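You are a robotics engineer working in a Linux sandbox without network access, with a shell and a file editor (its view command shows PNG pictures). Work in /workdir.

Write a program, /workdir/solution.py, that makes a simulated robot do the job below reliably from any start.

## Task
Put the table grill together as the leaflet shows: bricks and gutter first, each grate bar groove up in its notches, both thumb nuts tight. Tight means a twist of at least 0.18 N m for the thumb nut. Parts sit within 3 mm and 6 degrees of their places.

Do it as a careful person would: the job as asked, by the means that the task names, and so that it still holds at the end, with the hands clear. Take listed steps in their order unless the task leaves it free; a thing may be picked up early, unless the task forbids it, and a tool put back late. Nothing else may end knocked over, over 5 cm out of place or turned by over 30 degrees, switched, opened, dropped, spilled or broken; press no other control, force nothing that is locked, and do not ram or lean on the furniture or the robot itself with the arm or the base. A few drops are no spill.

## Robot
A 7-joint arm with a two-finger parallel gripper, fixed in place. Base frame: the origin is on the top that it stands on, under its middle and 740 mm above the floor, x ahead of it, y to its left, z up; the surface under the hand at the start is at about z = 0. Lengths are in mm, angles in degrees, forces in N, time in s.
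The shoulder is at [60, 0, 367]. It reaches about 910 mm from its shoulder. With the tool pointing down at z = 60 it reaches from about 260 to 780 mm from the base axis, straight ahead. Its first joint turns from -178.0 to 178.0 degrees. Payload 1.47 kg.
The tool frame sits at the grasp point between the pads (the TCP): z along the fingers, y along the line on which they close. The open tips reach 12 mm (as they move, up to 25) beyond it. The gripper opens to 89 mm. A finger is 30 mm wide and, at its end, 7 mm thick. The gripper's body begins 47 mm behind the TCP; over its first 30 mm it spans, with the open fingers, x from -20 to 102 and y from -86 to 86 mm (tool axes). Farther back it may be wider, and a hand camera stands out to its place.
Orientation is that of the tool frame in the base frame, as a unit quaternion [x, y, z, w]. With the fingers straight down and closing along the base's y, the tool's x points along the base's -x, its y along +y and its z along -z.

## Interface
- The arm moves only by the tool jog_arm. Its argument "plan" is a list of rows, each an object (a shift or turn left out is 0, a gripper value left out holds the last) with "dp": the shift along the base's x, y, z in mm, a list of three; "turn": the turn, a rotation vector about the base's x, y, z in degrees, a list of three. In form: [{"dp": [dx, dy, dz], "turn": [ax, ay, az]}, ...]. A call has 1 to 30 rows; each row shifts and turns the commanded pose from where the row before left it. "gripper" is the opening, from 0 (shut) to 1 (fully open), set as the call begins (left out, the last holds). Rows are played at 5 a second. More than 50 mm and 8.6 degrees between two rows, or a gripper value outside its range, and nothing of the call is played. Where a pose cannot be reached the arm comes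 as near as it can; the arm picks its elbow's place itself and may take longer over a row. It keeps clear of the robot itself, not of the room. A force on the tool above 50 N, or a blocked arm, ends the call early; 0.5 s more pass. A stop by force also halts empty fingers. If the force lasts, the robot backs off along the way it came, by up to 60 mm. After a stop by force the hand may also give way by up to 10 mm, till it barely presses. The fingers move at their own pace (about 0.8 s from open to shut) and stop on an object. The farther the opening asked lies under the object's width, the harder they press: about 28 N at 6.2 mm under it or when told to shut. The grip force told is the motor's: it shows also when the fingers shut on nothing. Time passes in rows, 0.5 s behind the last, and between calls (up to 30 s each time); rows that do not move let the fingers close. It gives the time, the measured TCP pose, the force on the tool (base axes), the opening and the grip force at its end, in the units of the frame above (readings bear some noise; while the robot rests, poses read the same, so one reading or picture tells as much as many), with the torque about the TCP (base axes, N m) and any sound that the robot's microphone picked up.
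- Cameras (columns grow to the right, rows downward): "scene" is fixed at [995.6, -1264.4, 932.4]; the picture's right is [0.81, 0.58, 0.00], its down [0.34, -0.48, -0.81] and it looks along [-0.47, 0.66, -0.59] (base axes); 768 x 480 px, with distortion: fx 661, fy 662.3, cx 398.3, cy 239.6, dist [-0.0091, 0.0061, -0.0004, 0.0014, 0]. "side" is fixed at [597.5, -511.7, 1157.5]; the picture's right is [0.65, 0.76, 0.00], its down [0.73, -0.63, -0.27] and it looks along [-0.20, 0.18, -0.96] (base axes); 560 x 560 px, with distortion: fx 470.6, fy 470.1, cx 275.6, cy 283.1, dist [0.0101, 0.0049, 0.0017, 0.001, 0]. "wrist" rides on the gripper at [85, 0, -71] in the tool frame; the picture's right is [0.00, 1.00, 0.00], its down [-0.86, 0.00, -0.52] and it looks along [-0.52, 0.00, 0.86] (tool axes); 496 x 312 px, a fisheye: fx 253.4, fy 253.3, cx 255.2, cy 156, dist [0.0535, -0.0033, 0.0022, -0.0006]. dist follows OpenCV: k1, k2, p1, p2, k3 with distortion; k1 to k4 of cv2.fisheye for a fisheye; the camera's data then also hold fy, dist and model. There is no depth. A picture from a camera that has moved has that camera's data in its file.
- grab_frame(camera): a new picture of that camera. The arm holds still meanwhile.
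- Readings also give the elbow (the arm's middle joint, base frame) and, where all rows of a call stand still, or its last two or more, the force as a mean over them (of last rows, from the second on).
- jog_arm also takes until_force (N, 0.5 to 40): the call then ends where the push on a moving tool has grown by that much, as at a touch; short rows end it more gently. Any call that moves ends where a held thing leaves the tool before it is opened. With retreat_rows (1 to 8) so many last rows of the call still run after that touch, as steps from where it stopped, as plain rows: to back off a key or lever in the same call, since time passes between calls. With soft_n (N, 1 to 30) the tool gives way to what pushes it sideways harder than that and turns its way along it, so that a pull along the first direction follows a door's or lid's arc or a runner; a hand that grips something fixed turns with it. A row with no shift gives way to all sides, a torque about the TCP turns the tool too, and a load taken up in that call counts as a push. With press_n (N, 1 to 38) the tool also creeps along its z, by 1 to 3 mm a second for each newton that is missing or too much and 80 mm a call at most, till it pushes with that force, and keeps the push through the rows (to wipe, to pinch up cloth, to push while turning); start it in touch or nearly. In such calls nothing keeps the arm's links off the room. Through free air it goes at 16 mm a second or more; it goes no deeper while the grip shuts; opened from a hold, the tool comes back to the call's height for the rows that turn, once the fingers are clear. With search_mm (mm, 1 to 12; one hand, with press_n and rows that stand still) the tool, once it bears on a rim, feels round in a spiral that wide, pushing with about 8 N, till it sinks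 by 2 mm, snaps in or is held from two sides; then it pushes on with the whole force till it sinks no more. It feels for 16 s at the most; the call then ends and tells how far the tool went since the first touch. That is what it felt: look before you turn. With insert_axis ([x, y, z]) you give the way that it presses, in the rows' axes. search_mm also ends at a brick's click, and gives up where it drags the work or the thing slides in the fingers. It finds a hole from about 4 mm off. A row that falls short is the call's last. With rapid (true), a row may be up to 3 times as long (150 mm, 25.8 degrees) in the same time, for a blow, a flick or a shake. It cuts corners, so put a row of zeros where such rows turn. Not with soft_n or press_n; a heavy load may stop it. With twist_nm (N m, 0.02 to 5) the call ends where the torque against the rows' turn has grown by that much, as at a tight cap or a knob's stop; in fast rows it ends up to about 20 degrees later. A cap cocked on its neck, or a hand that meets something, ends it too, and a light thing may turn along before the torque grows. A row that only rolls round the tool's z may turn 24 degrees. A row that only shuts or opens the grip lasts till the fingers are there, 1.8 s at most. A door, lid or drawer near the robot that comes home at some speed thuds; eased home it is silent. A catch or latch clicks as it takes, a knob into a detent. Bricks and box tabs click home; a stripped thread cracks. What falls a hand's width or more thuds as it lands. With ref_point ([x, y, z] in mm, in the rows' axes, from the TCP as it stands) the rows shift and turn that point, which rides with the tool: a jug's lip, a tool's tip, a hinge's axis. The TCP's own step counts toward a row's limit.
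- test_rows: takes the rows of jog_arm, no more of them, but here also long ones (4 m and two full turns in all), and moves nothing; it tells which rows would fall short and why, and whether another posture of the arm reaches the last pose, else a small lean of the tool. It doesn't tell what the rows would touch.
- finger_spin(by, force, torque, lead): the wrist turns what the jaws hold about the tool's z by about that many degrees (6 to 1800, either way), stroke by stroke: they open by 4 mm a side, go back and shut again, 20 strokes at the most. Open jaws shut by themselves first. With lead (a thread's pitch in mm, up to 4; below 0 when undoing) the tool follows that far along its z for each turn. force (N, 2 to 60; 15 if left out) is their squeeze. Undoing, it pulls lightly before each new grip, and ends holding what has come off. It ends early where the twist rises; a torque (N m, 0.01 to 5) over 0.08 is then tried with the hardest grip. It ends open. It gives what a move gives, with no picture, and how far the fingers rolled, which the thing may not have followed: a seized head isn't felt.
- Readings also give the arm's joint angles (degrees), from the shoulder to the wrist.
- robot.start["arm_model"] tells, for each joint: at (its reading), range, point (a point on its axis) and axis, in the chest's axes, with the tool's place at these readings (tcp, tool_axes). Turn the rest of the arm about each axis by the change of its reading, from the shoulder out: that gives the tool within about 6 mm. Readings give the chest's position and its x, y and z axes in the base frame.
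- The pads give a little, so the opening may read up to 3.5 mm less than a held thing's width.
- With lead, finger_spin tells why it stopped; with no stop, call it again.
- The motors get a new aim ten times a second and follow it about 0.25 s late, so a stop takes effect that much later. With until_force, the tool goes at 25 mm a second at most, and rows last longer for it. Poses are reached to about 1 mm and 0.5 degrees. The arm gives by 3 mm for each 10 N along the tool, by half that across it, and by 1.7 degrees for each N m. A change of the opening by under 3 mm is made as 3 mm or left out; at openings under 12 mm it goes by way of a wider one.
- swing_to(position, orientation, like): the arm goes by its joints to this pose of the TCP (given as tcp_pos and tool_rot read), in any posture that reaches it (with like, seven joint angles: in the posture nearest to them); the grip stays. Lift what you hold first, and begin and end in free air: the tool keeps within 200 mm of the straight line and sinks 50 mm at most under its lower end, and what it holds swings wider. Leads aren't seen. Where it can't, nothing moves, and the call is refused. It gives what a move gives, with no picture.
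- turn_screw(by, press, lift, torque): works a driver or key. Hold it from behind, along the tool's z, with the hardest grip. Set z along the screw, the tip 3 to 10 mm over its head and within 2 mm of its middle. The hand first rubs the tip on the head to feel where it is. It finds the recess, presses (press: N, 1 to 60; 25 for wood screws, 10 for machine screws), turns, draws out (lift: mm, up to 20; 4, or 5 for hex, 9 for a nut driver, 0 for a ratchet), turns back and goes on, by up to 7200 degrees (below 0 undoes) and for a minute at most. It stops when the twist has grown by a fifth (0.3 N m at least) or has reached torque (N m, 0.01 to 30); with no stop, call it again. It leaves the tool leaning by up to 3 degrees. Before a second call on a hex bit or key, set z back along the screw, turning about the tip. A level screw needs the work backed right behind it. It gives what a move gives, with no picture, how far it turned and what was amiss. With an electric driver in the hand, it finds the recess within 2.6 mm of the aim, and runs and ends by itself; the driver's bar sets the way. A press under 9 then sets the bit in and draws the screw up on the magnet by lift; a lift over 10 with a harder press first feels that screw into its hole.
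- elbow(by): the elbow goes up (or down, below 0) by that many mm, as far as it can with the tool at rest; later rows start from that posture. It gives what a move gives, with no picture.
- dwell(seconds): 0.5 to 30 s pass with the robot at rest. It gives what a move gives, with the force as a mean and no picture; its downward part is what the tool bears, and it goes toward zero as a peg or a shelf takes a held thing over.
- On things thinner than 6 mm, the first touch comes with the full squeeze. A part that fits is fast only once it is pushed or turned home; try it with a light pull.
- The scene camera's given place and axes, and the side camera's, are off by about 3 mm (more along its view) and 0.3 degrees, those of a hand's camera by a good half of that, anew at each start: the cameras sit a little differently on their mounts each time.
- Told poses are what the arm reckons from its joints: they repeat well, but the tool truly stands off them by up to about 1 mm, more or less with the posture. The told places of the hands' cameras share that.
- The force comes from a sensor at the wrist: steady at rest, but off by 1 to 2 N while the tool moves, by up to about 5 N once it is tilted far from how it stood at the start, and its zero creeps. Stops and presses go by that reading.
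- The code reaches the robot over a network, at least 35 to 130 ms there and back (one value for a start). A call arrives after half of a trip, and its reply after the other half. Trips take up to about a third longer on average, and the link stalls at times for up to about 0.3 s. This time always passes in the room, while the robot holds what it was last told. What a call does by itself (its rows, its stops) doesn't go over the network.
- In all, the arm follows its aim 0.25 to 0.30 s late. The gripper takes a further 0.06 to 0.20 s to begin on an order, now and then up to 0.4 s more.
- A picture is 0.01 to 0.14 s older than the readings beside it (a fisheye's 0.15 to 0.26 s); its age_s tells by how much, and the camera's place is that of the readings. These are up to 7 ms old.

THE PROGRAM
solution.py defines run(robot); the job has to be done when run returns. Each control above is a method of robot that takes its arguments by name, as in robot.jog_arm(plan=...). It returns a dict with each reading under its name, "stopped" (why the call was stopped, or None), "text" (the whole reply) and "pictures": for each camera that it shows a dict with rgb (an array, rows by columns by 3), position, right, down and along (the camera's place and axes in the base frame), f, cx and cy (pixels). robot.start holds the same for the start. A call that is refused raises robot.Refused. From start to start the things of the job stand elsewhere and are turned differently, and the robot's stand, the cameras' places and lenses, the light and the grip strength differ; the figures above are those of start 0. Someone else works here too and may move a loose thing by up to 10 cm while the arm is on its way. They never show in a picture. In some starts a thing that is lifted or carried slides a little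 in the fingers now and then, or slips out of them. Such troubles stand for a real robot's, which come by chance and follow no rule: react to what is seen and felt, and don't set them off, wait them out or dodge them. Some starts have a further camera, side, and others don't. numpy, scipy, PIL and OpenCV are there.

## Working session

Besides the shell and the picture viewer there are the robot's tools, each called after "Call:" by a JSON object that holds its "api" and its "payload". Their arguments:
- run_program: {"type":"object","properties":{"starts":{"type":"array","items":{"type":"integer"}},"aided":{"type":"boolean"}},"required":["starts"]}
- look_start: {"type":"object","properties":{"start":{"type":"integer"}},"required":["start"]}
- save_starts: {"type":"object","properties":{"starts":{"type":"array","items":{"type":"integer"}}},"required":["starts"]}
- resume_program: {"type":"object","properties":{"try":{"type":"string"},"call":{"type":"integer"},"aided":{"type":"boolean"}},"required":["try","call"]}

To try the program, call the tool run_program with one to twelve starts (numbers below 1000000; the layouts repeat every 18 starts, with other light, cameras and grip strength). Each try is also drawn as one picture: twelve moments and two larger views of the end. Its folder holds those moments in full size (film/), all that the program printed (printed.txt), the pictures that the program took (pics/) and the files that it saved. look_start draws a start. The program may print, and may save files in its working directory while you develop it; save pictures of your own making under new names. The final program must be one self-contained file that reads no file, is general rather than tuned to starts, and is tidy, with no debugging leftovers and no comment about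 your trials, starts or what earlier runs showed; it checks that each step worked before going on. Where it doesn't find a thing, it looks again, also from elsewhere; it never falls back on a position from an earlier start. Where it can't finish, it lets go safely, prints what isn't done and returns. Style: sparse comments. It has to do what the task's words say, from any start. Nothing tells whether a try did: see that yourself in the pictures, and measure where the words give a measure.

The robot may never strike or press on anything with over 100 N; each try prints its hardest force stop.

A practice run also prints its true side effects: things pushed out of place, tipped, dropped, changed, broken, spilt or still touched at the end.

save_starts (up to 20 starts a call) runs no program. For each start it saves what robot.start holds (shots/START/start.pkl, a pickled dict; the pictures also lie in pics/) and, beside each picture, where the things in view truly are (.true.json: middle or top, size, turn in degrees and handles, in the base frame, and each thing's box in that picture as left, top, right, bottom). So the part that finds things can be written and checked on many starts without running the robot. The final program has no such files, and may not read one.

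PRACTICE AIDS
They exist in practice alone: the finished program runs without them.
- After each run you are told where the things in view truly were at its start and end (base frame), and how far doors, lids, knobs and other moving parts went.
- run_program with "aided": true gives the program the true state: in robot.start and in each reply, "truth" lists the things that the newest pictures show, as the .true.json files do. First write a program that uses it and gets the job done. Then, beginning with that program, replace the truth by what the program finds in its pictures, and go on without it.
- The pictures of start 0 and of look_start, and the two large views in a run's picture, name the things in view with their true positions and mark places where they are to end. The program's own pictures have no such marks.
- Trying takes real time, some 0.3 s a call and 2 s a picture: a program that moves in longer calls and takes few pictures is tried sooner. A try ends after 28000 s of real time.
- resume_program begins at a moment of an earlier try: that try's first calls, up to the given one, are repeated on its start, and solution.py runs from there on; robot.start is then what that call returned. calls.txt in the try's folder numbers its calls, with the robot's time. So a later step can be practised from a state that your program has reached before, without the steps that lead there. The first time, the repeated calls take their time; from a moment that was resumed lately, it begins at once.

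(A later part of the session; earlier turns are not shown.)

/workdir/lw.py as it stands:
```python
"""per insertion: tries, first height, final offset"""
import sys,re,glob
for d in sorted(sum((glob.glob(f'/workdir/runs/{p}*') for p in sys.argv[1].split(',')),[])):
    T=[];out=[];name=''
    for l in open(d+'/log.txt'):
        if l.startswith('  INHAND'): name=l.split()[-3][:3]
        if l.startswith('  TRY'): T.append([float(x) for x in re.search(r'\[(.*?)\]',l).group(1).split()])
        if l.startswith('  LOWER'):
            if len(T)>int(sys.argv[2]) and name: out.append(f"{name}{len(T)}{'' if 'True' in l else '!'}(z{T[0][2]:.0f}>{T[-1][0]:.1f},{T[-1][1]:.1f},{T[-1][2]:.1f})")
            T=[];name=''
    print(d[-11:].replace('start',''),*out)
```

Call:
{"api": "run_program", "payload": {"starts": [114,115,116,117,118,119,120,121,122,123,124,125]}}

```text
start 114: the program ran to its end; ended at 1263 s after 556 calls; force stops 0; side effects: none; picture: runs/056_start114/film.png
truly, at the start (base frame, mm): grill firebox middle [262.0, -315.0, 58.0], turned 88.0 degrees; firebrick middle [463.0, -481.0, 11.0], turned -175.0 degrees; firebrick middle [472.0, -376.0, 11.0], turned 164.0 degrees; firebrick middle [438.0, -289.0, 11.0], turned 179.0 degrees; fat gutter middle [266.0, 88.0, 11.0], turned -174.0 degrees; notched rail middle [294.0, -68.0, 20.0], turned 180.0 degrees; notched rail middle [295.0, -23.0, 20.0], turned 180.0 degrees; wind shield middle [295.0, 23.0, 50.0], turned 180.0 degrees; grate bar middle [453.0, -628.0, 18.0], turned -179.0 degrees; grate bar middle [417.0, -628.0, 18.0], turned -179.0 degrees; grate bar middle [381.0, -629.0, 18.0], turned -179.0 degrees; grate bar middle [345.0, -629.0, 18.0], turned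 -179.0 degrees; grate bar middle [309.0, -630.0, 18.0], turned -179.0 degrees; grate bar middle [273.0, -630.0, 18.0], turned -179.0 degrees; grate bar middle [238.0, -631.0, 18.0], turned -179.0 degrees; grate bar middle [202.0, -631.0, 18.0], turned -179.0 degrees
truly, at the end (base frame, mm): grill firebox middle [262.0, -315.0, 58.0], turned 88.0 degrees; firebrick middle [242.0, -316.0, 40.0], turned 88.0 degrees; firebrick middle [239.0, -393.0, 40.0], turned -92.0 degrees; firebrick middle [244.0, -236.0, 40.0], turned 88.0 degrees; fat gutter middle [358.0, -318.0, 57.0], turned 88.0 degrees; notched rail middle [307.0, -317.0, 79.0], turned 88.0 degrees; notched rail middle [217.0, -314.0, 79.0], turned 88.0 degrees; wind shield middle [154.0, -312.0, 109.0], turned 88.0 degrees; grate bar middle [259.0, -420.0, 90.0], turned 88.0 degrees; grate bar middle [260.0, -390.0, 90.0], turned 88.0 degrees; grate bar middle [261.0, -361.0, 90.0], turned 88.0 degrees; grate bar middle [262.0, -330.0, 90.0], turned 89.0 degrees; grate bar middle [262.0, -300.0, 90.0], turned 88.0 degrees; grate bar middle [263.0, -271.0, 90.0], turned -92.0 degrees; grate bar middle [263.0, -241.0, 90.0], turned -92.0 degrees; grate bar middle [265.0, -211.0, 90.0], turned -91.0 degrees
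[0, 0, 0, 0, 0, 0, 0]

start 115: the program ran to its end; ended at 1154 s after 513 calls; force stops 0; side effects: none; picture: runs/056_start115/film.png
truly, at the start (base frame, mm): grill firebox middle [289.0, -312.0, 58.0], turned 91.0 degrees; firebrick middle [473.0, -453.0, 11.0], turned -178.0 degrees; firebrick middle [475.0, -374.0, 11.0], turned -179.0 degrees; firebrick middle [490.0, -293.0, 11.0], turned 169.0 degrees; fat gutter middle [346.0, 82.0, 11.0], turned -180.0 degrees; notched rail middle [302.0, -90.0, 20.0], turned -176.0 degrees; notched rail middle [299.0, -45.0, 20.0], turned -176.0 degrees; wind shield middle [296.0, 0.0, 50.0], turned -176.0 degrees; grate bar middle [484.0, -639.0, 18.0], turned 180.0 degrees; grate bar middle [448.0, -639.0, 18.0], turned 180.0 degrees; grate bar middle [412.0, -639.0, 18.0], turned 180.0 degrees; grate bar middle [376.0, -639.0, 18.0], turned 180.0 degrees; grate bar middle [340.0, -638.0, 18.0], turned 180.0 degrees; grate bar middle [304.0, -638.0, 18.0], turned 180.0 degrees; grate bar middle [268.0, -638.0, 18.0], turned 180.0 degrees; grate bar middle [232.0, -637.0, 18.0], turned 180.0 degrees
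truly, at the end (base frame, mm): grill firebox middle [289.0, -312.0, 58.0], turned 91.0 degrees; firebrick middle [269.0, -312.0, 40.0], turned 90.0 degrees; firebrick middle [270.0, -391.0, 40.0], turned -89.0 degrees; firebrick middle [268.0, -234.0, 40.0], turned 91.0 degrees; fat gutter middle [385.0, -312.0, 57.0], turned -89.0 degrees; notched rail middle [334.0, -312.0, 79.0], turned 91.0 degrees; notched rail middle [244.0, -313.0, 79.0], turned 91.0 degrees; wind shield middle [183.0, -314.0, 109.0], turned 91.0 degrees; grate bar middle [289.0, -417.0, 90.0], turned 91.0 degrees; grate bar middle [289.0, -388.0, 90.0], turned 91.0 degrees; grate bar middle [289.0, -357.0, 90.0], turned 91.0 degrees; grate bar middle [288.0, -327.0, 90.0], turned 91.0 degrees; grate bar middle [289.0, -297.0, 90.0], turned 91.0 degrees; grate bar middle [288.0, -268.0, 90.0], turned -89.0 degrees; grate bar middle [288.0, -237.0, 90.0], turned -89.0 degrees; grate bar middle [287.0, -208.0, 90.0], turned -89.0 degrees
[0, 0, 0, 0, 0, 0, 0]

start 116: the program ran to its end; ended at 1166 s after 489 calls; force stops 0; side effects: none; picture: runs/056_start116/film.png
truly, at the start (base frame, mm): grill firebox middle [257.0, -318.0, 58.0], turned 87.0 degrees; firebrick middle [444.0, -474.0, 11.0], turned 164.0 degrees; firebrick middle [439.0, -379.0, 11.0], turned 172.0 degrees; firebrick middle [436.0, -287.0, 11.0], turned -174.0 degrees; fat gutter middle [336.0, 101.0, 11.0], turned 180.0 degrees; notched rail middle [311.0, -68.0, 20.0], turned -178.0 degrees; notched rail middle [310.0, -23.0, 20.0], turned -178.0 degrees; wind shield middle [309.0, 23.0, 50.0], turned -178.0 degrees; grate bar middle [444.0, -635.0, 18.0], turned 177.0 degrees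; grate bar middle [408.0, -633.0, 18.0], turned 177.0 degrees; grate bar middle [372.0, -631.0, 18.0], turned 177.0 degrees; grate bar middle [336.0, -629.0, 18.0], turned 177.0 degrees; grate bar middle [300.0, -627.0, 18.0], turned 177.0 degrees; grate bar middle [264.0, -626.0, 18.0], turned 177.0 degrees; grate bar middle [228.0, -624.0, 18.0], turned 177.0 degrees; grate bar middle [192.0, -622.0, 18.0], turned 177.0 degrees
truly, at the end (base frame, mm): grill firebox middle [257.0, -318.0, 58.0], turned 87.0 degrees; firebrick middle [237.0, -317.0, 40.0], turned 87.0 degrees; firebrick middle [232.0, -396.0, 40.0], turned -93.0 degrees; firebrick middle [241.0, -238.0, 40.0], turned 87.0 degrees; fat gutter middle [352.0, -322.0, 57.0], turned 87.0 degrees; notched rail middle [301.0, -321.0, 79.0], turned 87.0 degrees; notched rail middle [211.0, -316.0, 79.0], turned 87.0 degrees; wind shield middle [149.0, -312.0, 109.0], turned 87.0 degrees; grate bar middle [250.0, -423.0, 90.0], turned 87.0 degrees; grate bar middle [253.0, -393.0, 90.0], turned 87.0 degrees; grate bar middle [254.0, -363.0, 90.0], turned 87.0 degrees; grate bar middle [255.0, -333.0, 90.0], turned 87.0 degrees; grate bar middle [257.0, -303.0, 90.0], turned 87.0 degrees; grate bar middle [259.0, -274.0, 90.0], turned -93.0 degrees; grate bar middle [260.0, -244.0, 90.0], turned -93.0 degrees; grate bar middle [262.0, -213.0, 90.0], turned -93.0 degrees
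[0, 0, 0, 0, 0, 0, 0]

start 117: the program ran to its end; ended at 1247 s after 580 calls; force stops 0; side effects: none; picture: runs/056_start117/film.png
truly, at the start (base frame, mm): grill firebox middle [267.0, -287.0, 58.0], turned 89.0 degrees; firebrick middle [469.0, -464.0, 11.0], turned -176.0 degrees; firebrick middle [440.0, -389.0, 11.0], turned 178.0 degrees; firebrick middle [477.0, -295.0, 11.0], turned 164.0 degrees; fat gutter middle [297.0, 107.0, 11.0], turned 178.0 degrees; notched rail middle [310.0, -57.0, 20.0], turned -177.0 degrees; notched rail middle [308.0, -12.0, 20.0], turned -177.0 degrees; wind shield middle [306.0, 33.0, 50.0], turned -177.0 degrees; grate bar middle [434.0, -624.0, 18.0], turned 176.0 degrees; grate bar middle [399.0, -622.0, 18.0], turned 176.0 degrees; grate bar middle [363.0, -620.0, 18.0], turned 176.0 degrees; grate bar middle [327.0, -617.0, 18.0], turned 176.0 degrees; grate bar middle [291.0, -615.0, 18.0], turned 176.0 degrees; grate bar middle [255.0, -613.0, 18.0], turned 176.0 degrees; grate bar middle [219.0, -611.0, 18.0], turned 176.0 degrees; grate bar middle [183.0, -608.0, 18.0], turned 176.0 degrees
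truly, at the end (base frame, mm): grill firebox middle [267.0, -287.0, 58.0], turned 89.0 degrees; firebrick middle [247.0, -288.0, 40.0], turned -91.0 degrees; firebrick middle [246.0, -365.0, 40.0], turned -91.0 degrees; firebrick middle [247.0, -208.0, 40.0], turned 90.0 degrees; fat gutter middle [362.0, -287.0, 57.0], turned 90.0 degrees; notched rail middle [312.0, -287.0, 79.0], turned 89.0 degrees; notched rail middle [221.0, -286.0, 79.0], turned 90.0 degrees; wind shield middle [160.0, -287.0, 109.0], turned 89.0 degrees; grate bar middle [265.0, -392.0, 90.0], turned 90.0 degrees; grate bar middle [265.0, -362.0, 90.0], turned 90.0 degrees; grate bar middle [266.0, -332.0, 90.0], turned 89.0 degrees; grate bar middle [266.0, -302.0, 90.0], turned 90.0 degrees; grate bar middle [266.0, -271.0, 90.0], turned 89.0 degrees; grate bar middle [267.0, -242.0, 90.0], turned -90.0 degrees; grate bar middle [268.0, -212.0, 90.0], turned -91.0 degrees; grate bar middle [267.0, -182.0, 90.0], turned -91.0 degrees
[0, 0, 0, 0, 0, 0, 0]

start 118: the program ran to its end; ended at 1189 s after 543 calls; force stops 0; side effects: none; picture: runs/056_start118/film.png
truly, at the start (base frame, mm): grill firebox middle [330.0, -292.0, 58.0], turned 89.0 degrees; firebrick middle [514.0, -478.0, 11.0], turned -158.0 degrees; firebrick middle [511.0, -387.0, 11.0], turned 172.0 degrees; firebrick middle [524.0, -301.0, 11.0], turned -169.0 degrees; fat gutter middle [349.0, 110.0, 11.0], turned 177.0 degrees; notched rail middle [303.0, -59.0, 20.0], turned 175.0 degrees; notched rail middle [307.0, -14.0, 20.0], turned 175.0 degrees; wind shield middle [311.0, 31.0, 50.0], turned 175.0 degrees; grate bar middle [446.0, -637.0, 18.0], turned 174.0 degrees;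 grate bar middle [410.0, -633.0, 18.0], turned 174.0 degrees; grate bar middle [374.0, -630.0, 18.0], turned 174.0 degrees; grate bar middle [339.0, -626.0, 18.0], turned 174.0 degrees; grate bar middle [303.0, -622.0, 18.0], turned 174.0 degrees; grate bar middle [267.0, -619.0, 18.0], turned 174.0 degrees; grate bar middle [231.0, -615.0, 18.0], turned 174.0 degrees; grate bar middle [195.0, -612.0, 18.0], turned 174.0 degrees
truly, at the end (base frame, mm): grill firebox middle [330.0, -292.0, 58.0], turned 89.0 degrees; firebrick middle [310.0, -292.0, 40.0], turned -91.0 degrees; firebrick middle [309.0, -370.0, 40.0], turned -91.0 degrees; firebrick middle [311.0, -214.0, 40.0], turned 89.0 degrees; fat gutter middle [427.0, -295.0, 57.0], turned -91.0 degrees; notched rail middle [375.0, -294.0, 79.0], turned 89.0 degrees; notched rail middle [285.0, -292.0, 79.0], turned 89.0 degrees; wind shield middle [223.0, -291.0, 109.0], turned 89.0 degrees; grate bar middle [328.0, -398.0, 90.0], turned 89.0 degrees; grate bar middle [329.0, -368.0, 90.0], turned 89.0 degrees; grate bar middle [329.0, -339.0, 90.0], turned 89.0 degrees; grate bar middle [329.0, -307.0, 90.0], turned 89.0 degrees; grate bar middle [330.0, -277.0, 90.0], turned 89.0 degrees; grate bar middle [331.0, -249.0, 90.0], turned -91.0 degrees; grate bar middle [332.0, -217.0, 90.0], turned -91.0 degrees; grate bar middle [332.0, -187.0, 90.0], turned -91.0 degrees
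[0, 0, 0, 0, 0, 0, 0]

start 119: the program ran to its end; ended at 1248 s after 575 calls; force stops 0; side effects: none; picture: runs/056_start119/film.png
truly, at the start (base frame, mm): grill firebox middle [248.0, -364.0, 58.0], turned 87.0 degrees; firebrick middle [455.0, -505.0, 11.0], turned -178.0 degrees; firebrick middle [432.0, -425.0, 11.0], turned -171.0 degrees; firebrick middle [470.0, -341.0, 11.0], turned 175.0 degrees; fat gutter middle [346.0, 50.0, 11.0], turned 175.0 degrees; notched rail middle [271.0, -118.0, 20.0], turned -174.0 degrees; notched rail middle [267.0, -74.0, 20.0], turned -174.0 degrees; wind shield middle [262.0, -28.0, 50.0], turned -174.0 degrees; grate bar middle [407.0, -667.0, 18.0], turned -180.0 degrees; grate bar middle [371.0, -667.0, 18.0], turned -180.0 degrees; grate bar middle [335.0, -668.0, 18.0], turned -180.0 degrees; grate bar middle [299.0, -668.0, 18.0], turned -180.0 degrees; grate bar middle [263.0, -668.0, 18.0], turned -180.0 degrees; grate bar middle [227.0, -668.0, 18.0], turned -180.0 degrees; grate bar middle [191.0, -669.0, 18.0], turned -180.0 degrees; grate bar middle [155.0, -669.0, 18.0], turned -180.0 degrees
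truly, at the end (base frame, mm): grill firebox middle [247.0, -364.0, 58.0], turned 87.0 degrees; firebrick middle [227.0, -364.0, 40.0], turned 87.0 degrees; firebrick middle [222.0, -441.0, 40.0], turned -93.0 degrees; firebrick middle [231.0, -284.0, 40.0], turned 87.0 degrees; fat gutter middle [343.0, -369.0, 57.0], turned 87.0 degrees; notched rail middle [292.0, -367.0, 79.0], turned 87.0 degrees; notched rail middle [202.0, -362.0, 79.0], turned 87.0 degrees; wind shield middle [141.0, -358.0, 109.0], turned 87.0 degrees; grate bar middle [242.0, -469.0, 90.0], turned 87.0 degrees; grate bar middle [243.0, -439.0, 90.0], turned 87.0 degrees; grate bar middle [245.0, -409.0, 90.0], turned 87.0 degrees; grate bar middle [247.0, -379.0, 90.0], turned 87.0 degrees; grate bar middle [248.0, -349.0, 90.0], turned 87.0 degrees; grate bar middle [249.0, -319.0, 90.0], turned -93.0 degrees; grate bar middle [251.0, -289.0, 90.0], turned -93.0 degrees; grate bar middle [253.0, -260.0, 90.0], turned -93.0 degrees
[0, 0, 0, 0, 0, 0, 0]

start 120: the program ran to its end; ended at 1229 s after 541 calls; force stops 0; side effects: none; picture: runs/056_start120/film.png
truly, at the start (base frame, mm): grill firebox middle [267.0, -361.0, 58.0], turned 101.0 degrees; firebrick middle [468.0, -519.0, 11.0], turned 177.0 degrees; firebrick middle [474.0, -428.0, 11.0], turned -179.0 degrees; firebrick middle [469.0, -335.0, 11.0], turned -172.0 degrees; fat gutter middle [243.0, 25.0, 11.0], turned 179.0 degrees; notched rail middle [309.0, -122.0, 20.0], turned 174.0 degrees; notched rail middle [314.0, -77.0, 20.0], turned 174.0 degrees; wind shield middle [319.0, -32.0, 50.0], turned 174.0 degrees; grate bar middle [399.0, -674.0, 18.0], turned -175.0 degrees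; grate bar middle [364.0, -677.0, 18.0], turned -175.0 degrees; grate bar middle [328.0, -680.0, 18.0], turned -175.0 degrees; grate bar middle [292.0, -683.0, 18.0], turned -175.0 degrees; grate bar middle [256.0, -686.0, 18.0], turned -175.0 degrees; grate bar middle [220.0, -689.0, 18.0], turned -175.0 degrees; grate bar middle [184.0, -692.0, 18.0], turned -175.0 degrees; grate bar middle [148.0, -695.0, 18.0], turned -175.0 degrees
truly, at the end (base frame, mm): grill firebox middle [267.0, -361.0, 58.0], turned 101.0 degrees; firebrick middle [247.0, -366.0, 40.0], turned 101.0 degrees; firebrick middle [261.0, -442.0, 40.0], turned -79.0 degrees; firebrick middle [232.0, -288.0, 40.0], turned 101.0 degrees; fat gutter middle [360.0, -343.0, 57.0], turned 101.0 degrees; notched rail middle [310.0, -352.0, 79.0], turned 101.0 degrees; notched rail middle [222.0, -370.0, 79.0], turned 101.0 degrees; wind shield middle [162.0, -381.0, 109.0], turned 101.0 degrees; grate bar middle [286.0, -464.0, 90.0], turned 101.0 degrees; grate bar middle [280.0, -435.0, 90.0], turned 101.0 degrees; grate bar middle [274.0, -406.0, 90.0], turned 101.0 degrees; grate bar middle [269.0, -376.0, 90.0], turned 101.0 degrees; grate bar middle [263.0, -347.0, 90.0], turned 101.0 degrees; grate bar middle [258.0, -318.0, 90.0], turned 101.0 degrees; grate bar middle [253.0, -288.0, 90.0], turned -79.0 degrees; grate bar middle [247.0, -258.0, 90.0], turned -79.0 degrees
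[0, 0, 0, 0, 0, 0, 0]

start 121: the program ran to its end; ended at 4419 s after 2942 calls; force stops 0; side effects: none; picture: runs/056_start121/film.png
truly, at the start (base frame, mm): grill firebox middle [274.0, -320.0, 58.0], turned 89.0 degrees; firebrick middle [462.0, -479.0, 11.0], turned -173.0 degrees; firebrick middle [486.0, -388.0, 11.0], turned 174.0 degrees; firebrick middle [470.0, -287.0, 11.0], turned -169.0 degrees; fat gutter middle [274.0, 118.0, 11.0], turned 178.0 degrees; notched rail middle [320.0, -79.0, 20.0], turned 171.0 degrees; notched rail middle [327.0, -34.0, 20.0], turned 171.0 degrees; wind shield middle [334.0, 11.0, 50.0], turned 171.0 degrees; grate bar middle [496.0, -637.0, 18.0], turned -179.0 degrees; grate bar middle [460.0, -638.0, 18.0], turned -179.0 degrees; grate bar middle [424.0, -639.0, 18.0], turned -179.0 degrees; grate bar middle [388.0, -640.0, 18.0], turned -179.0 degrees; grate bar middle [352.0, -641.0, 18.0], turned -179.0 degrees; grate bar middle [316.0, -642.0, 18.0], turned -179.0 degrees; grate bar middle [280.0, -643.0, 18.0], turned -179.0 degrees; grate bar middle [244.0, -644.0, 18.0], turned -179.0 degrees
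truly, at the end (base frame, mm): grill firebox middle [274.0, -320.0, 58.0], turned 89.0 degrees; firebrick middle [254.0, -320.0, 40.0], turned -92.0 degrees; firebrick middle [251.0, -398.0, 40.0], turned -92.0 degrees; firebrick middle [256.0, -241.0, 40.0], turned 89.0 degrees; fat gutter middle [370.0, -322.0, 57.0], turned -91.0 degrees; notched rail middle [319.0, -321.0, 79.0], turned 89.0 degrees; notched rail middle [229.0, -318.0, 79.0], turned 89.0 degrees; wind shield middle [168.0, -317.0, 109.0], turned 89.0 degrees; grate bar middle [271.0, -425.0, 90.0], turned 89.0 degrees; grate bar middle [271.0, -394.0, 90.0], turned 89.0 degrees; grate bar middle [273.0, -365.0, 90.0], turned 88.0 degrees; grate bar middle [273.0, -335.0, 90.0], turned 89.0 degrees; grate bar middle [274.0, -305.0, 90.0], turned 88.0 degrees; grate bar middle [275.0, -274.0, 90.0], turned -92.0 degrees; grate bar middle [276.0, -245.0, 90.0], turned -92.0 degrees; grate bar middle [277.0, -215.0, 90.0], turned -91.0 degrees
(f"a {kind.name} could not be put in place")
<run_path>.Trouble: a handle could not be put in place

[0, 0, 0, 0, 0, 1, 2]

start 122: the program ran to its end; ended at 1202 s after 621 calls; force stops 0; side effects: none; picture: runs/056_start122/film.png
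truly, at the start (base frame, mm): grill firebox middle [278.0, -290.0, 58.0], turned 88.0 degrees; firebrick middle [492.0, -469.0, 11.0], turned 177.0 degrees; firebrick middle [483.0, -368.0, 11.0], turned -177.0 degrees; firebrick middle [461.0, -290.0, 11.0], turned -175.0 degrees; fat gutter middle [281.0, 89.0, 11.0], turned -179.0 degrees; notched rail middle [267.0, -59.0, 20.0], turned 177.0 degrees; notched rail middle [269.0, -14.0, 20.0], turned 177.0 degrees; wind shield middle [271.0, 32.0, 50.0], turned 177.0 degrees; grate bar middle [397.0, -586.0, 18.0], turned -176.0 degrees; grate bar middle [361.0, -588.0, 18.0], turned -176.0 degrees; grate bar middle [325.0, -591.0, 18.0], turned -176.0 degrees; grate bar middle [289.0, -593.0, 18.0], turned -176.0 degrees; grate bar middle [253.0, -596.0, 18.0], turned -176.0 degrees; grate bar middle [217.0, -598.0, 18.0], turned -176.0 degrees; grate bar middle [181.0, -601.0, 18.0], turned -176.0 degrees; grate bar middle [145.0, -603.0, 18.0], turned -176.0 degrees
truly, at the end (base frame, mm): grill firebox middle [278.0, -290.0, 58.0], turned 88.0 degrees; firebrick middle [258.0, -290.0, 40.0], turned 88.0 degrees; firebrick middle [256.0, -369.0, 40.0], turned -92.0 degrees; firebrick middle [260.0, -212.0, 40.0], turned 89.0 degrees; fat gutter middle [373.0, -292.0, 57.0], turned 88.0 degrees; notched rail middle [322.0, -292.0, 79.0], turned 88.0 degrees; notched rail middle [232.0, -289.0, 79.0], turned 88.0 degrees; wind shield middle [172.0, -288.0, 109.0], turned 88.0 degrees; grate bar middle [276.0, -395.0, 90.0], turned 88.0 degrees; grate bar middle [276.0, -365.0, 90.0], turned 88.0 degrees; grate bar middle [277.0, -336.0, 90.0], turned -92.0 degrees; grate bar middle [278.0, -306.0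, 90.0], turned -92.0 degrees; grate bar middle [279.0, -276.0, 90.0], turned -92.0 degrees; grate bar middle [279.0, -246.0, 90.0], turned -92.0 degrees; grate bar middle [280.0, -215.0, 90.0], turned -92.0 degrees; grate bar middle [281.0, -186.0, 90.0], turned -92.0 degrees
n install
    raise Trouble(f"no {kind.name} was found")
<run_path>.Trouble: no thumb nut was found

[0, 0, 0, 0, 0, 0, 1]

start 123: the program ran to its end; ended at 1147 s after 489 calls; force stops 0; side effects: none; picture: runs/056_start123/film.png
truly, at the start (base frame, mm): grill firebox middle [255.0, -345.0, 58.0], turned 89.0 degrees; firebrick middle [458.0, -508.0, 11.0], turned 178.0 degrees; firebrick middle [491.0, -425.0, 11.0], turned -172.0 degrees; firebrick middle [436.0, -343.0, 11.0], turned 166.0 degrees; fat gutter middle [345.0, 49.0, 11.0], turned -178.0 degrees; notched rail middle [303.0, -113.0, 20.0], turned -177.0 degrees; notched rail middle [300.0, -68.0, 20.0], turned -177.0 degrees; wind shield middle [298.0, -22.0, 50.0], turned -177.0 degrees; grate bar middle [427.0, -695.0, 18.0], turned 169.0 degrees; grate bar middle [392.0, -688.0, 18.0], turned 169.0 degrees; grate bar middle [357.0, -681.0, 18.0], turned 169.0 degrees; grate bar middle [321.0, -674.0, 18.0], turned 169.0 degrees; grate bar middle [286.0, -668.0, 18.0], turned 169.0 degrees; grate bar middle [251.0, -661.0, 18.0], turned 169.0 degrees; grate bar middle [215.0, -654.0, 18.0], turned 169.0 degrees; grate bar middle [180.0, -647.0, 18.0], turned 169.0 degrees
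truly, at the end (base frame, mm): grill firebox middle [255.0, -345.0, 58.0], turned 89.0 degrees; firebrick middle [234.0, -345.0, 40.0], turned 89.0 degrees; firebrick middle [233.0, -423.0, 40.0], turned -91.0 degrees; firebrick middle [237.0, -267.0, 40.0], turned 89.0 degrees; fat gutter middle [350.0, -348.0, 57.0], turned 89.0 degrees; notched rail middle [299.0, -346.0, 79.0], turned 89.0 degrees; notched rail middle [209.0, -344.0, 79.0], turned 89.0 degrees; wind shield middle [148.0, -342.0, 109.0], turned 89.0 degrees; grate bar middle [251.0, -450.0, 90.0], turned 89.0 degrees; grate bar middle [252.0, -421.0, 90.0], turned 89.0 degrees; grate bar middle [253.0, -390.0, 90.0], turned 88.0 degrees; grate bar middle [254.0, -361.0, 90.0], turned 89.0 degrees; grate bar middle [255.0, -331.0, 90.0], turned 89.0 degrees; grate bar middle [256.0, -300.0, 90.0], turned 89.0 degrees; grate bar middle [257.0, -271.0, 90.0], turned -91.0 degrees; grate bar middle [257.0, -241.0, 90.0], turned -91.0 degrees
[0, 0, 0, 0, 0, 0, 0]

start 124: the program ran to its end; ended at 1684 s after 758 calls; force stops 0; side effects: none; picture: runs/056_start124/film.png
truly, at the start (base frame, mm): grill firebox middle [258.0, -308.0, 58.0], turned 85.0 degrees; firebrick middle [479.0, -471.0, 11.0], turned 175.0 degrees; firebrick middle [464.0, -384.0, 11.0], turned 160.0 degrees; firebrick middle [486.0, -290.0, 11.0], turned 178.0 degrees; fat gutter middle [274.0, 100.0, 11.0], turned -172.0 degrees; notched rail middle [329.0, -67.0, 20.0], turned 179.0 degrees; notched rail middle [330.0, -22.0, 20.0], turned 179.0 degrees; wind shield middle [330.0, 23.0, 50.0], turned 179.0 degrees; grate bar middle [402.0, -619.0, 18.0], turned -180.0 degrees; grate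 bar middle [366.0, -619.0, 18.0], turned -180.0 degrees; grate bar middle [330.0, -620.0, 18.0], turned -180.0 degrees; grate bar middle [294.0, -620.0, 18.0], turned -180.0 degrees; grate bar middle [258.0, -620.0, 18.0], turned -180.0 degrees; grate bar middle [222.0, -620.0, 18.0], turned -180.0 degrees; grate bar middle [186.0, -621.0, 18.0], turned -180.0 degrees; grate bar middle [150.0, -621.0, 18.0], turned -180.0 degrees
truly, at the end (base frame, mm): grill firebox middle [258.0, -308.0, 58.0], turned 85.0 degrees; firebrick middle [238.0, -307.0, 40.0], turned 85.0 degrees; firebrick middle [232.0, -385.0, 40.0], turned -95.0 degrees; firebrick middle [244.0, -227.0, 40.0], turned 86.0 degrees; fat gutter middle [354.0, -315.0, 57.0], turned 85.0 degrees; notched rail middle [303.0, -312.0, 79.0], turned 85.0 degrees; notched rail middle [213.0, -304.0, 79.0], turned 85.0 degrees; wind shield middle [151.0, -298.0, 109.0], turned 86.0 degrees; grate bar middle [250.0, -413.0, 90.0], turned 86.0 degrees; grate bar middle [252.0, -383.0, 90.0], turned 86.0 degrees; grate bar middle [255.0, -353.0, 90.0], turned 86.0 degrees; grate bar middle [257.0, -323.0, 90.0], turned 85.0 degrees; grate bar middle [260.0, -293.0, 90.0], turned -95.0 degrees; grate bar middle [262.0, -264.0, 90.0], turned -95.0 degrees; grate bar middle [264.0, -233.0, 90.0], turned -95.0 degrees; grate bar middle [266.0, -203.0, 90.0], turned -95.0 degrees
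[0, 0, 0, 0, 0, 0, 0]

start 125: the program ran to its end; ended at 1209 s after 522 calls; force stops 0; side effects: none; picture: runs/056_start125/film.png
truly, at the start (base frame, mm): grill firebox middle [275.0, -308.0, 58.0], turned 95.0 degrees; firebrick middle [487.0, -475.0, 11.0], turned 173.0 degrees; firebrick middle [462.0, -384.0, 11.0], turned 170.0 degrees; firebrick middle [488.0, -285.0, 11.0], turned -173.0 degrees; fat gutter middle [303.0, 95.0, 11.0], turned 174.0 degrees; notched rail middle [293.0, -68.0, 20.0], turned -178.0 degrees; notched rail middle [291.0, -23.0, 20.0], turned -178.0 degrees; wind shield middle [290.0, 23.0, 50.0], turned -178.0 degrees; grate bar middle [398.0, -614.0, 18.0], turned -174.0 degrees; grate bar middle [362.0, -617.0, 18.0], turned -174.0 degrees; grate bar middle [326.0, -621.0, 18.0], turned -174.0 degrees; grate bar middle [290.0, -625.0, 18.0], turned -174.0 degrees; grate bar middle [254.0, -629.0, 18.0], turned -174.0 degrees; grate bar middle [219.0, -633.0, 18.0], turned -174.0 degrees; grate bar middle [183.0, -636.0, 18.0], turned -174.0 degrees; grate bar middle [147.0, -640.0, 18.0], turned -174.0 degrees
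truly, at the end (base frame, mm): grill firebox middle [275.0, -308.0, 58.0], turned 95.0 degrees; firebrick middle [254.0, -310.0, 40.0], turned 95.0 degrees; firebrick middle [261.0, -388.0, 40.0], turned -85.0 degrees; firebrick middle [248.0, -230.0, 40.0], turned 95.0 degrees; fat gutter middle [370.0, -299.0, 57.0], turned 95.0 degrees; notched rail middle [319.0, -304.0, 79.0], turned 95.0 degrees; notched rail middle [230.0, -312.0, 79.0], turned 95.0 degrees; wind shield middle [167.0, -318.0, 109.0], turned 95.0 degrees; grate bar middle [284.0, -413.0, 90.0], turned 95.0 degrees; grate bar middle [281.0, -382.0, 90.0], turned 95.0 degrees; grate bar middle [278.0, -352.0, 90.0], turned 95.0 degrees; grate bar middle [275.0, -323.0, 90.0], turned 95.0 degrees; grate bar middle [274.0, -293.0, 90.0], turned -85.0 degrees; grate bar middle [271.0, -263.0, 90.0], turned -85.0 degrees; grate bar middle [268.0, -233.0, 90.0], turned -85.0 degrees; grate bar middle [266.0, -203.0, 90.0], turned -85.0 degrees
[0, 0, 0, 0, 0, 0, 0]
```

```bash
cd /workdir; python dr.py 056 | cut -c1-300; python lw.py 056 3; grep -v "^    #\|TRY\|LOOK" runs/056_start121/log.txt | sed -n '/DONE wind/,$p' | cut -c1-170 | head -90
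```

```text
056_start114
  ok  <slip> 34:firebrick S(460,-482,11,t0) <slip> 55:firebrick S S
056_start115

056_start116

056_start117

056_start118

056_start119

056_start120

056_start121
  ok  <slip> 108:gutter S(273,116,11,t0)
  XX  <slip> 1260:handle S(482,79,12,t0) <slip> 1280:handle S L! L! L! L! L! L! L! L! L! END <run_path>.Trouble: a handle could not be put in place
056_start122
  ok  <slip> 154:rail S(270,-14,20,t0)
  ok  <slip> 467:nut s*9 z7
056_start123

056_start124
  ok  <slip> 139:rail S(300,-67,20,t2) s s S s S S
  ok  <slip> 306:bar S(364,-620,18,t10)
  ok  648:nut S(502,-212,8,t0) S z7
056_start125

failed, ok [1, 7]
56_114 fir5(z6>1.1,-0.1,-0.5) nut4(z16>-0.7,0.0,6.9)
56_115 fir5(z6>1.1,-0.0,-1.2) rai6(z21>-0.2,-0.8,0.4)
56_116
56_117 rai35(z20>-0.6,-0.1,1.5)
56_118 fir5(z6>1.2,-0.4,-1.2) gut5(z12>-2.1,0.1,0.4) nut6(z15>-1.0,0.0,6.1)
56_119 gut5(z11>1.2,-0.2,-0.1) shi5(z35>2.0,-0.3,0.8) han14(z40>-0.4,1.7,0.3) nut6(z16>0.9,-0.1,6.7)
56_120 rai4(z17>0.1,-0.3,2.7) bar7(z7>0.5,-0.2,1.8) han7(z39>0.3,-0.9,-0.3)
56_121 rai4(z20>0.5,-0.7,0.6) rai14(z20>0.5,-0.8,-0.6) bar7(z6>-0.0,0.1,1.8) shi4(z34>-0.8,-0.7,0.0) han53!(z40>-0.3,1.5,43.9) han53!(z40>-0.7,2.0,39.3) han53!(z40>-0.6,1.6,38.9) han53!(z40>-0.4,1.8,39.9) han53!(z40>-0.9,1.4,38.9) han53!(z40>-0.3,0.9,39.1) han53!(z40>-0.5,1.1,38.8) han53!(z40>0.3,1.6,38.8) han53!(z40>-0.5,1.1,38.9) han53!(z40>0.0,1.5,38.6) han53!(z40>0.1,1.3,38.9) han53!(z40>-0.5,1.6,38.7) han53!(z40>-0.0,1.1,38.6)
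56_122
56_123 nut4(z16>-0.6,0.0,6.3)
56_124 shi33(z8>0.2,0.6,8.4) nut11(z17>-1.0,0.1,7.6)
56_125 han8(z39>-0.8,0.4,0.4)
DONE wind shield call 493 real 818
  plan handle grip 0 take psi -104 give psi 179
  search handle [1.67]
  refine handle share 0.98 change [-1.12 -0.41 -0.   -0.   -0.   -0.39] at [ 501.73 -106.61   -0.  ] -104.14
  refine handle share 0.99 change [-0.43 -0.05  0.    0.   -0.    0.03] at [ 501.79 -106.18    0.  ] -104.11
  THERE handle True
  HELD True
  refine handle share 0.92 change [-0.46  0.29  2.44 -0.01  0.03  0.12] at [ 249.23 -481.76  152.36] 178.62
  INHAND handle 0 lifted
  refine box share 0.72 change [ 0.28  0.17  0.   -0.    0.    0.11] at [ 253.05 -318.45    0.01] 88.69
  LOWER True 1
  refine handle share 0.81 change [-0.   -0.5   0.04 -0.   -0.05  0.1 ] at [ 249.21 -481.74   75.94] 178.68
  SEATED True
DONE handle call 517 real 860
  plan handle grip 0 take psi -82 give psi 179
  search handle [1.41]
  refine handle share 0.92 change [-1.42 -0.09 -0.   -0.   -0.   -0.01] at [493.36  74.43  -0.  ] -82.47
  refine handle share 0.84 change [ 0.4   0.14 -0.   -0.    0.   -0.01] at [493.55  74.05  -0.  ] -82.48
  THERE handle True
  HELD True
  refine handle share 0.93 change [ 0.64  0.15 -0.39 -0.    0.04  0.13] at [ 303.91 -155.09  155.39] 178.61
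  INHAND handle 0 lifted
  refine box share 0.52 change [-0.51  0.06  0.   -0.   -0.   -0.01] at [ 253.14 -319.24    0.01] 88.56
  search box [0.47]
  search box [0.47]
  refine box share 0.51 change [-0.25 -0.53 -0.    0.    0.    0.06] at [ 253.74 -319.      0.01] 88.63
  refine box share 0.62 change [-0.1   0.34 -0.   -0.    0.   -0.04] at [ 246.87 -318.83    0.01] 88.53
  refine box share 0.62 change [-0.1   0.34 -0.   -0.    0.   -0.04] at [ 246.87 -318.83    0.01] 88.53
  REFIND
  LOWER False 53
  LOWER True 1
PUT BACK
  plan handle grip 0 take psi -82 give psi 179
  search handle [1.43]
  refine handle share 0.86 change [-0.18 -0.04 -0.   -0.   -0.   -0.02] at [493.3  74.6  -0. ] -82.49
  refine handle share 0.87 change [ 0.25  0.12 -0.   -0.    0.    0.01] at [493.45  74.37  -0.  ] -82.48
  THERE handle True
  HELD True
  refine handle share 0.89 change [ 0.82  0.18  1.1  -0.    0.07  0.2 ] at [ 304.22 -155.04  153.8 ] 178.54
  INHAND handle 0 lifted
  refine box share 0.74 change [-0.27 -0.03  0.   -0.   -0.   -0.02] at [ 246.9  -319.1     0.01] 88.52
  LOWER False 53
  LOWER True 1
PUT BACK
  plan handle grip 0 take psi -82 give psi 179
  search handle [1.43]
  refine handle share 0.90 change [-0.58  0.56 -0.   -0.   -0.    0.03] at [493.78  75.25  -0.  ] -82.46
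  refine handle share 0.85 change [ 0.15  0.01 -0.   -0.    0.   -0.02] at [493.8   75.11  -0.  ] -82.47
  THERE handle True
  HELD True
  refine handle share 0.92 change [-0.03  0.32 -0.05 -0.01 -0.03  0.13] at [ 305.31 -154.95  155.35] 178.61
  INHAND handle 0 lifted
  refine box share 0.61 change [-0.02  0.13  0.   -0.   -0.   -0.01] at [ 246.74 -318.85    0.01] 88.53
  LOWER False 53
  LOWER True 1
PUT BACK
  plan handle grip 0 take psi -82 give psi 179
  search handle [1.41]
  refine handle share 0.89 change [ 0.45 -0.3   0.   -0.   -0.    0.09] at [493.54  74.76  -0.  ] -82.36
  refine handle share 0.91 change [ 0.18  0.17  0.   -0.    0.    0.02] at [493.74  74.61  -0.  ] -82.35
  THERE handle True
  HELD True
  refine handle share 0.93 change [ 0.4   0.26  0.12 -0.01  0.18  0.19] at [ 303.71 -154.71  154.88] 178.21
  INHAND handle 0 lifted
  refine box share 0.65 change [-0.19 -0.22  0.    0.   -0.   -0.04] at [ 247.09 -319.02    0.01] 88.50
  LOWER False 53
  LOWER True 1
PUT BACK
  plan handle grip 0 take psi -82 give psi 179
  search handle [1.42]
  refine handle share 0.96 change [ 0.25  0.55 -0.   -0.   -0.    0.15] at [494.12  74.59  -0.  ] -82.22
  refine handle share 0.91 change [ 0.39 -0.25 -0.    0.    0.    0.01] at [493.92  74.17  -0.  ] -82.20
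  THERE handle True
FELL 1260 handle from [469.  83. 120.]
  discover [1.18 0.63 0.61 0.61 0.6  0.6 ]
  settle 0.88
  settle 0.28
  settle 0.47
SIGHT handle True [1264, 1267, 1270] [481.5  79.   12. ] h -93 tilt 0 y_z 0.00 true None
SETTLED True False
  plan handle grip 0 take psi -93 give psi 179
  search handle [1.4]
  refine handle share 0.93 change [-0.21 -0.53 -0.   -0.   -0.   -0.14] at [480.97  79.25  -0.  ] -93.43
  refine handle share 0.90 change [ 0.27  0.49 -0.   -0.    0.    0.11] at [481.45  78.94  -0.  ] -93.32
  THERE handle True
FELL 1280 handle from [481.  79.  24.]
  discover [1.19 0.73 0.68 0.66 0.65 0.63 0.63]
  settle 0.91
  settle 0.33
  settle 0.42
```

```bash
cd /workdir; ls runs | tail -15; wc -l src/*.py; cat mk.sh mkf.sh
```

```text
055_start111
055_start112
055_start113
056_start114
056_start115
056_start116
056_start117
056_start118
056_start119
056_start120
056_start121
056_start122
056_start123
056_start124
056_start125
   184 src/a_geometry.py
   314 src/b_models.py
   124 src/c_arm.py
   225 src/d_vision.py
   295 src/d_wfallen.py
   771 src/e_job.py
    14 src/f_run.py
    23 src/p_drag.py
   193 src/t_debug.py
    16 src/t_survey.py
    15 src/x1.py
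  2174 total
#!/bin/bash
# mk.sh upto [resume state]
cd /workdir; cat src/[a-g]_*.py src/t_debug.py > solution.py; echo "UPTO=$1; RESUME='$2'; $3" >> solution.py; python -c "import ast;ast.parse(open('solution.py').read())"
#!/bin/bash
cd /workdir; cat src/[a-g]_*.py > solution.py; python -c "import ast;ast.parse(open('solution.py').read())"; wc solution.py
```

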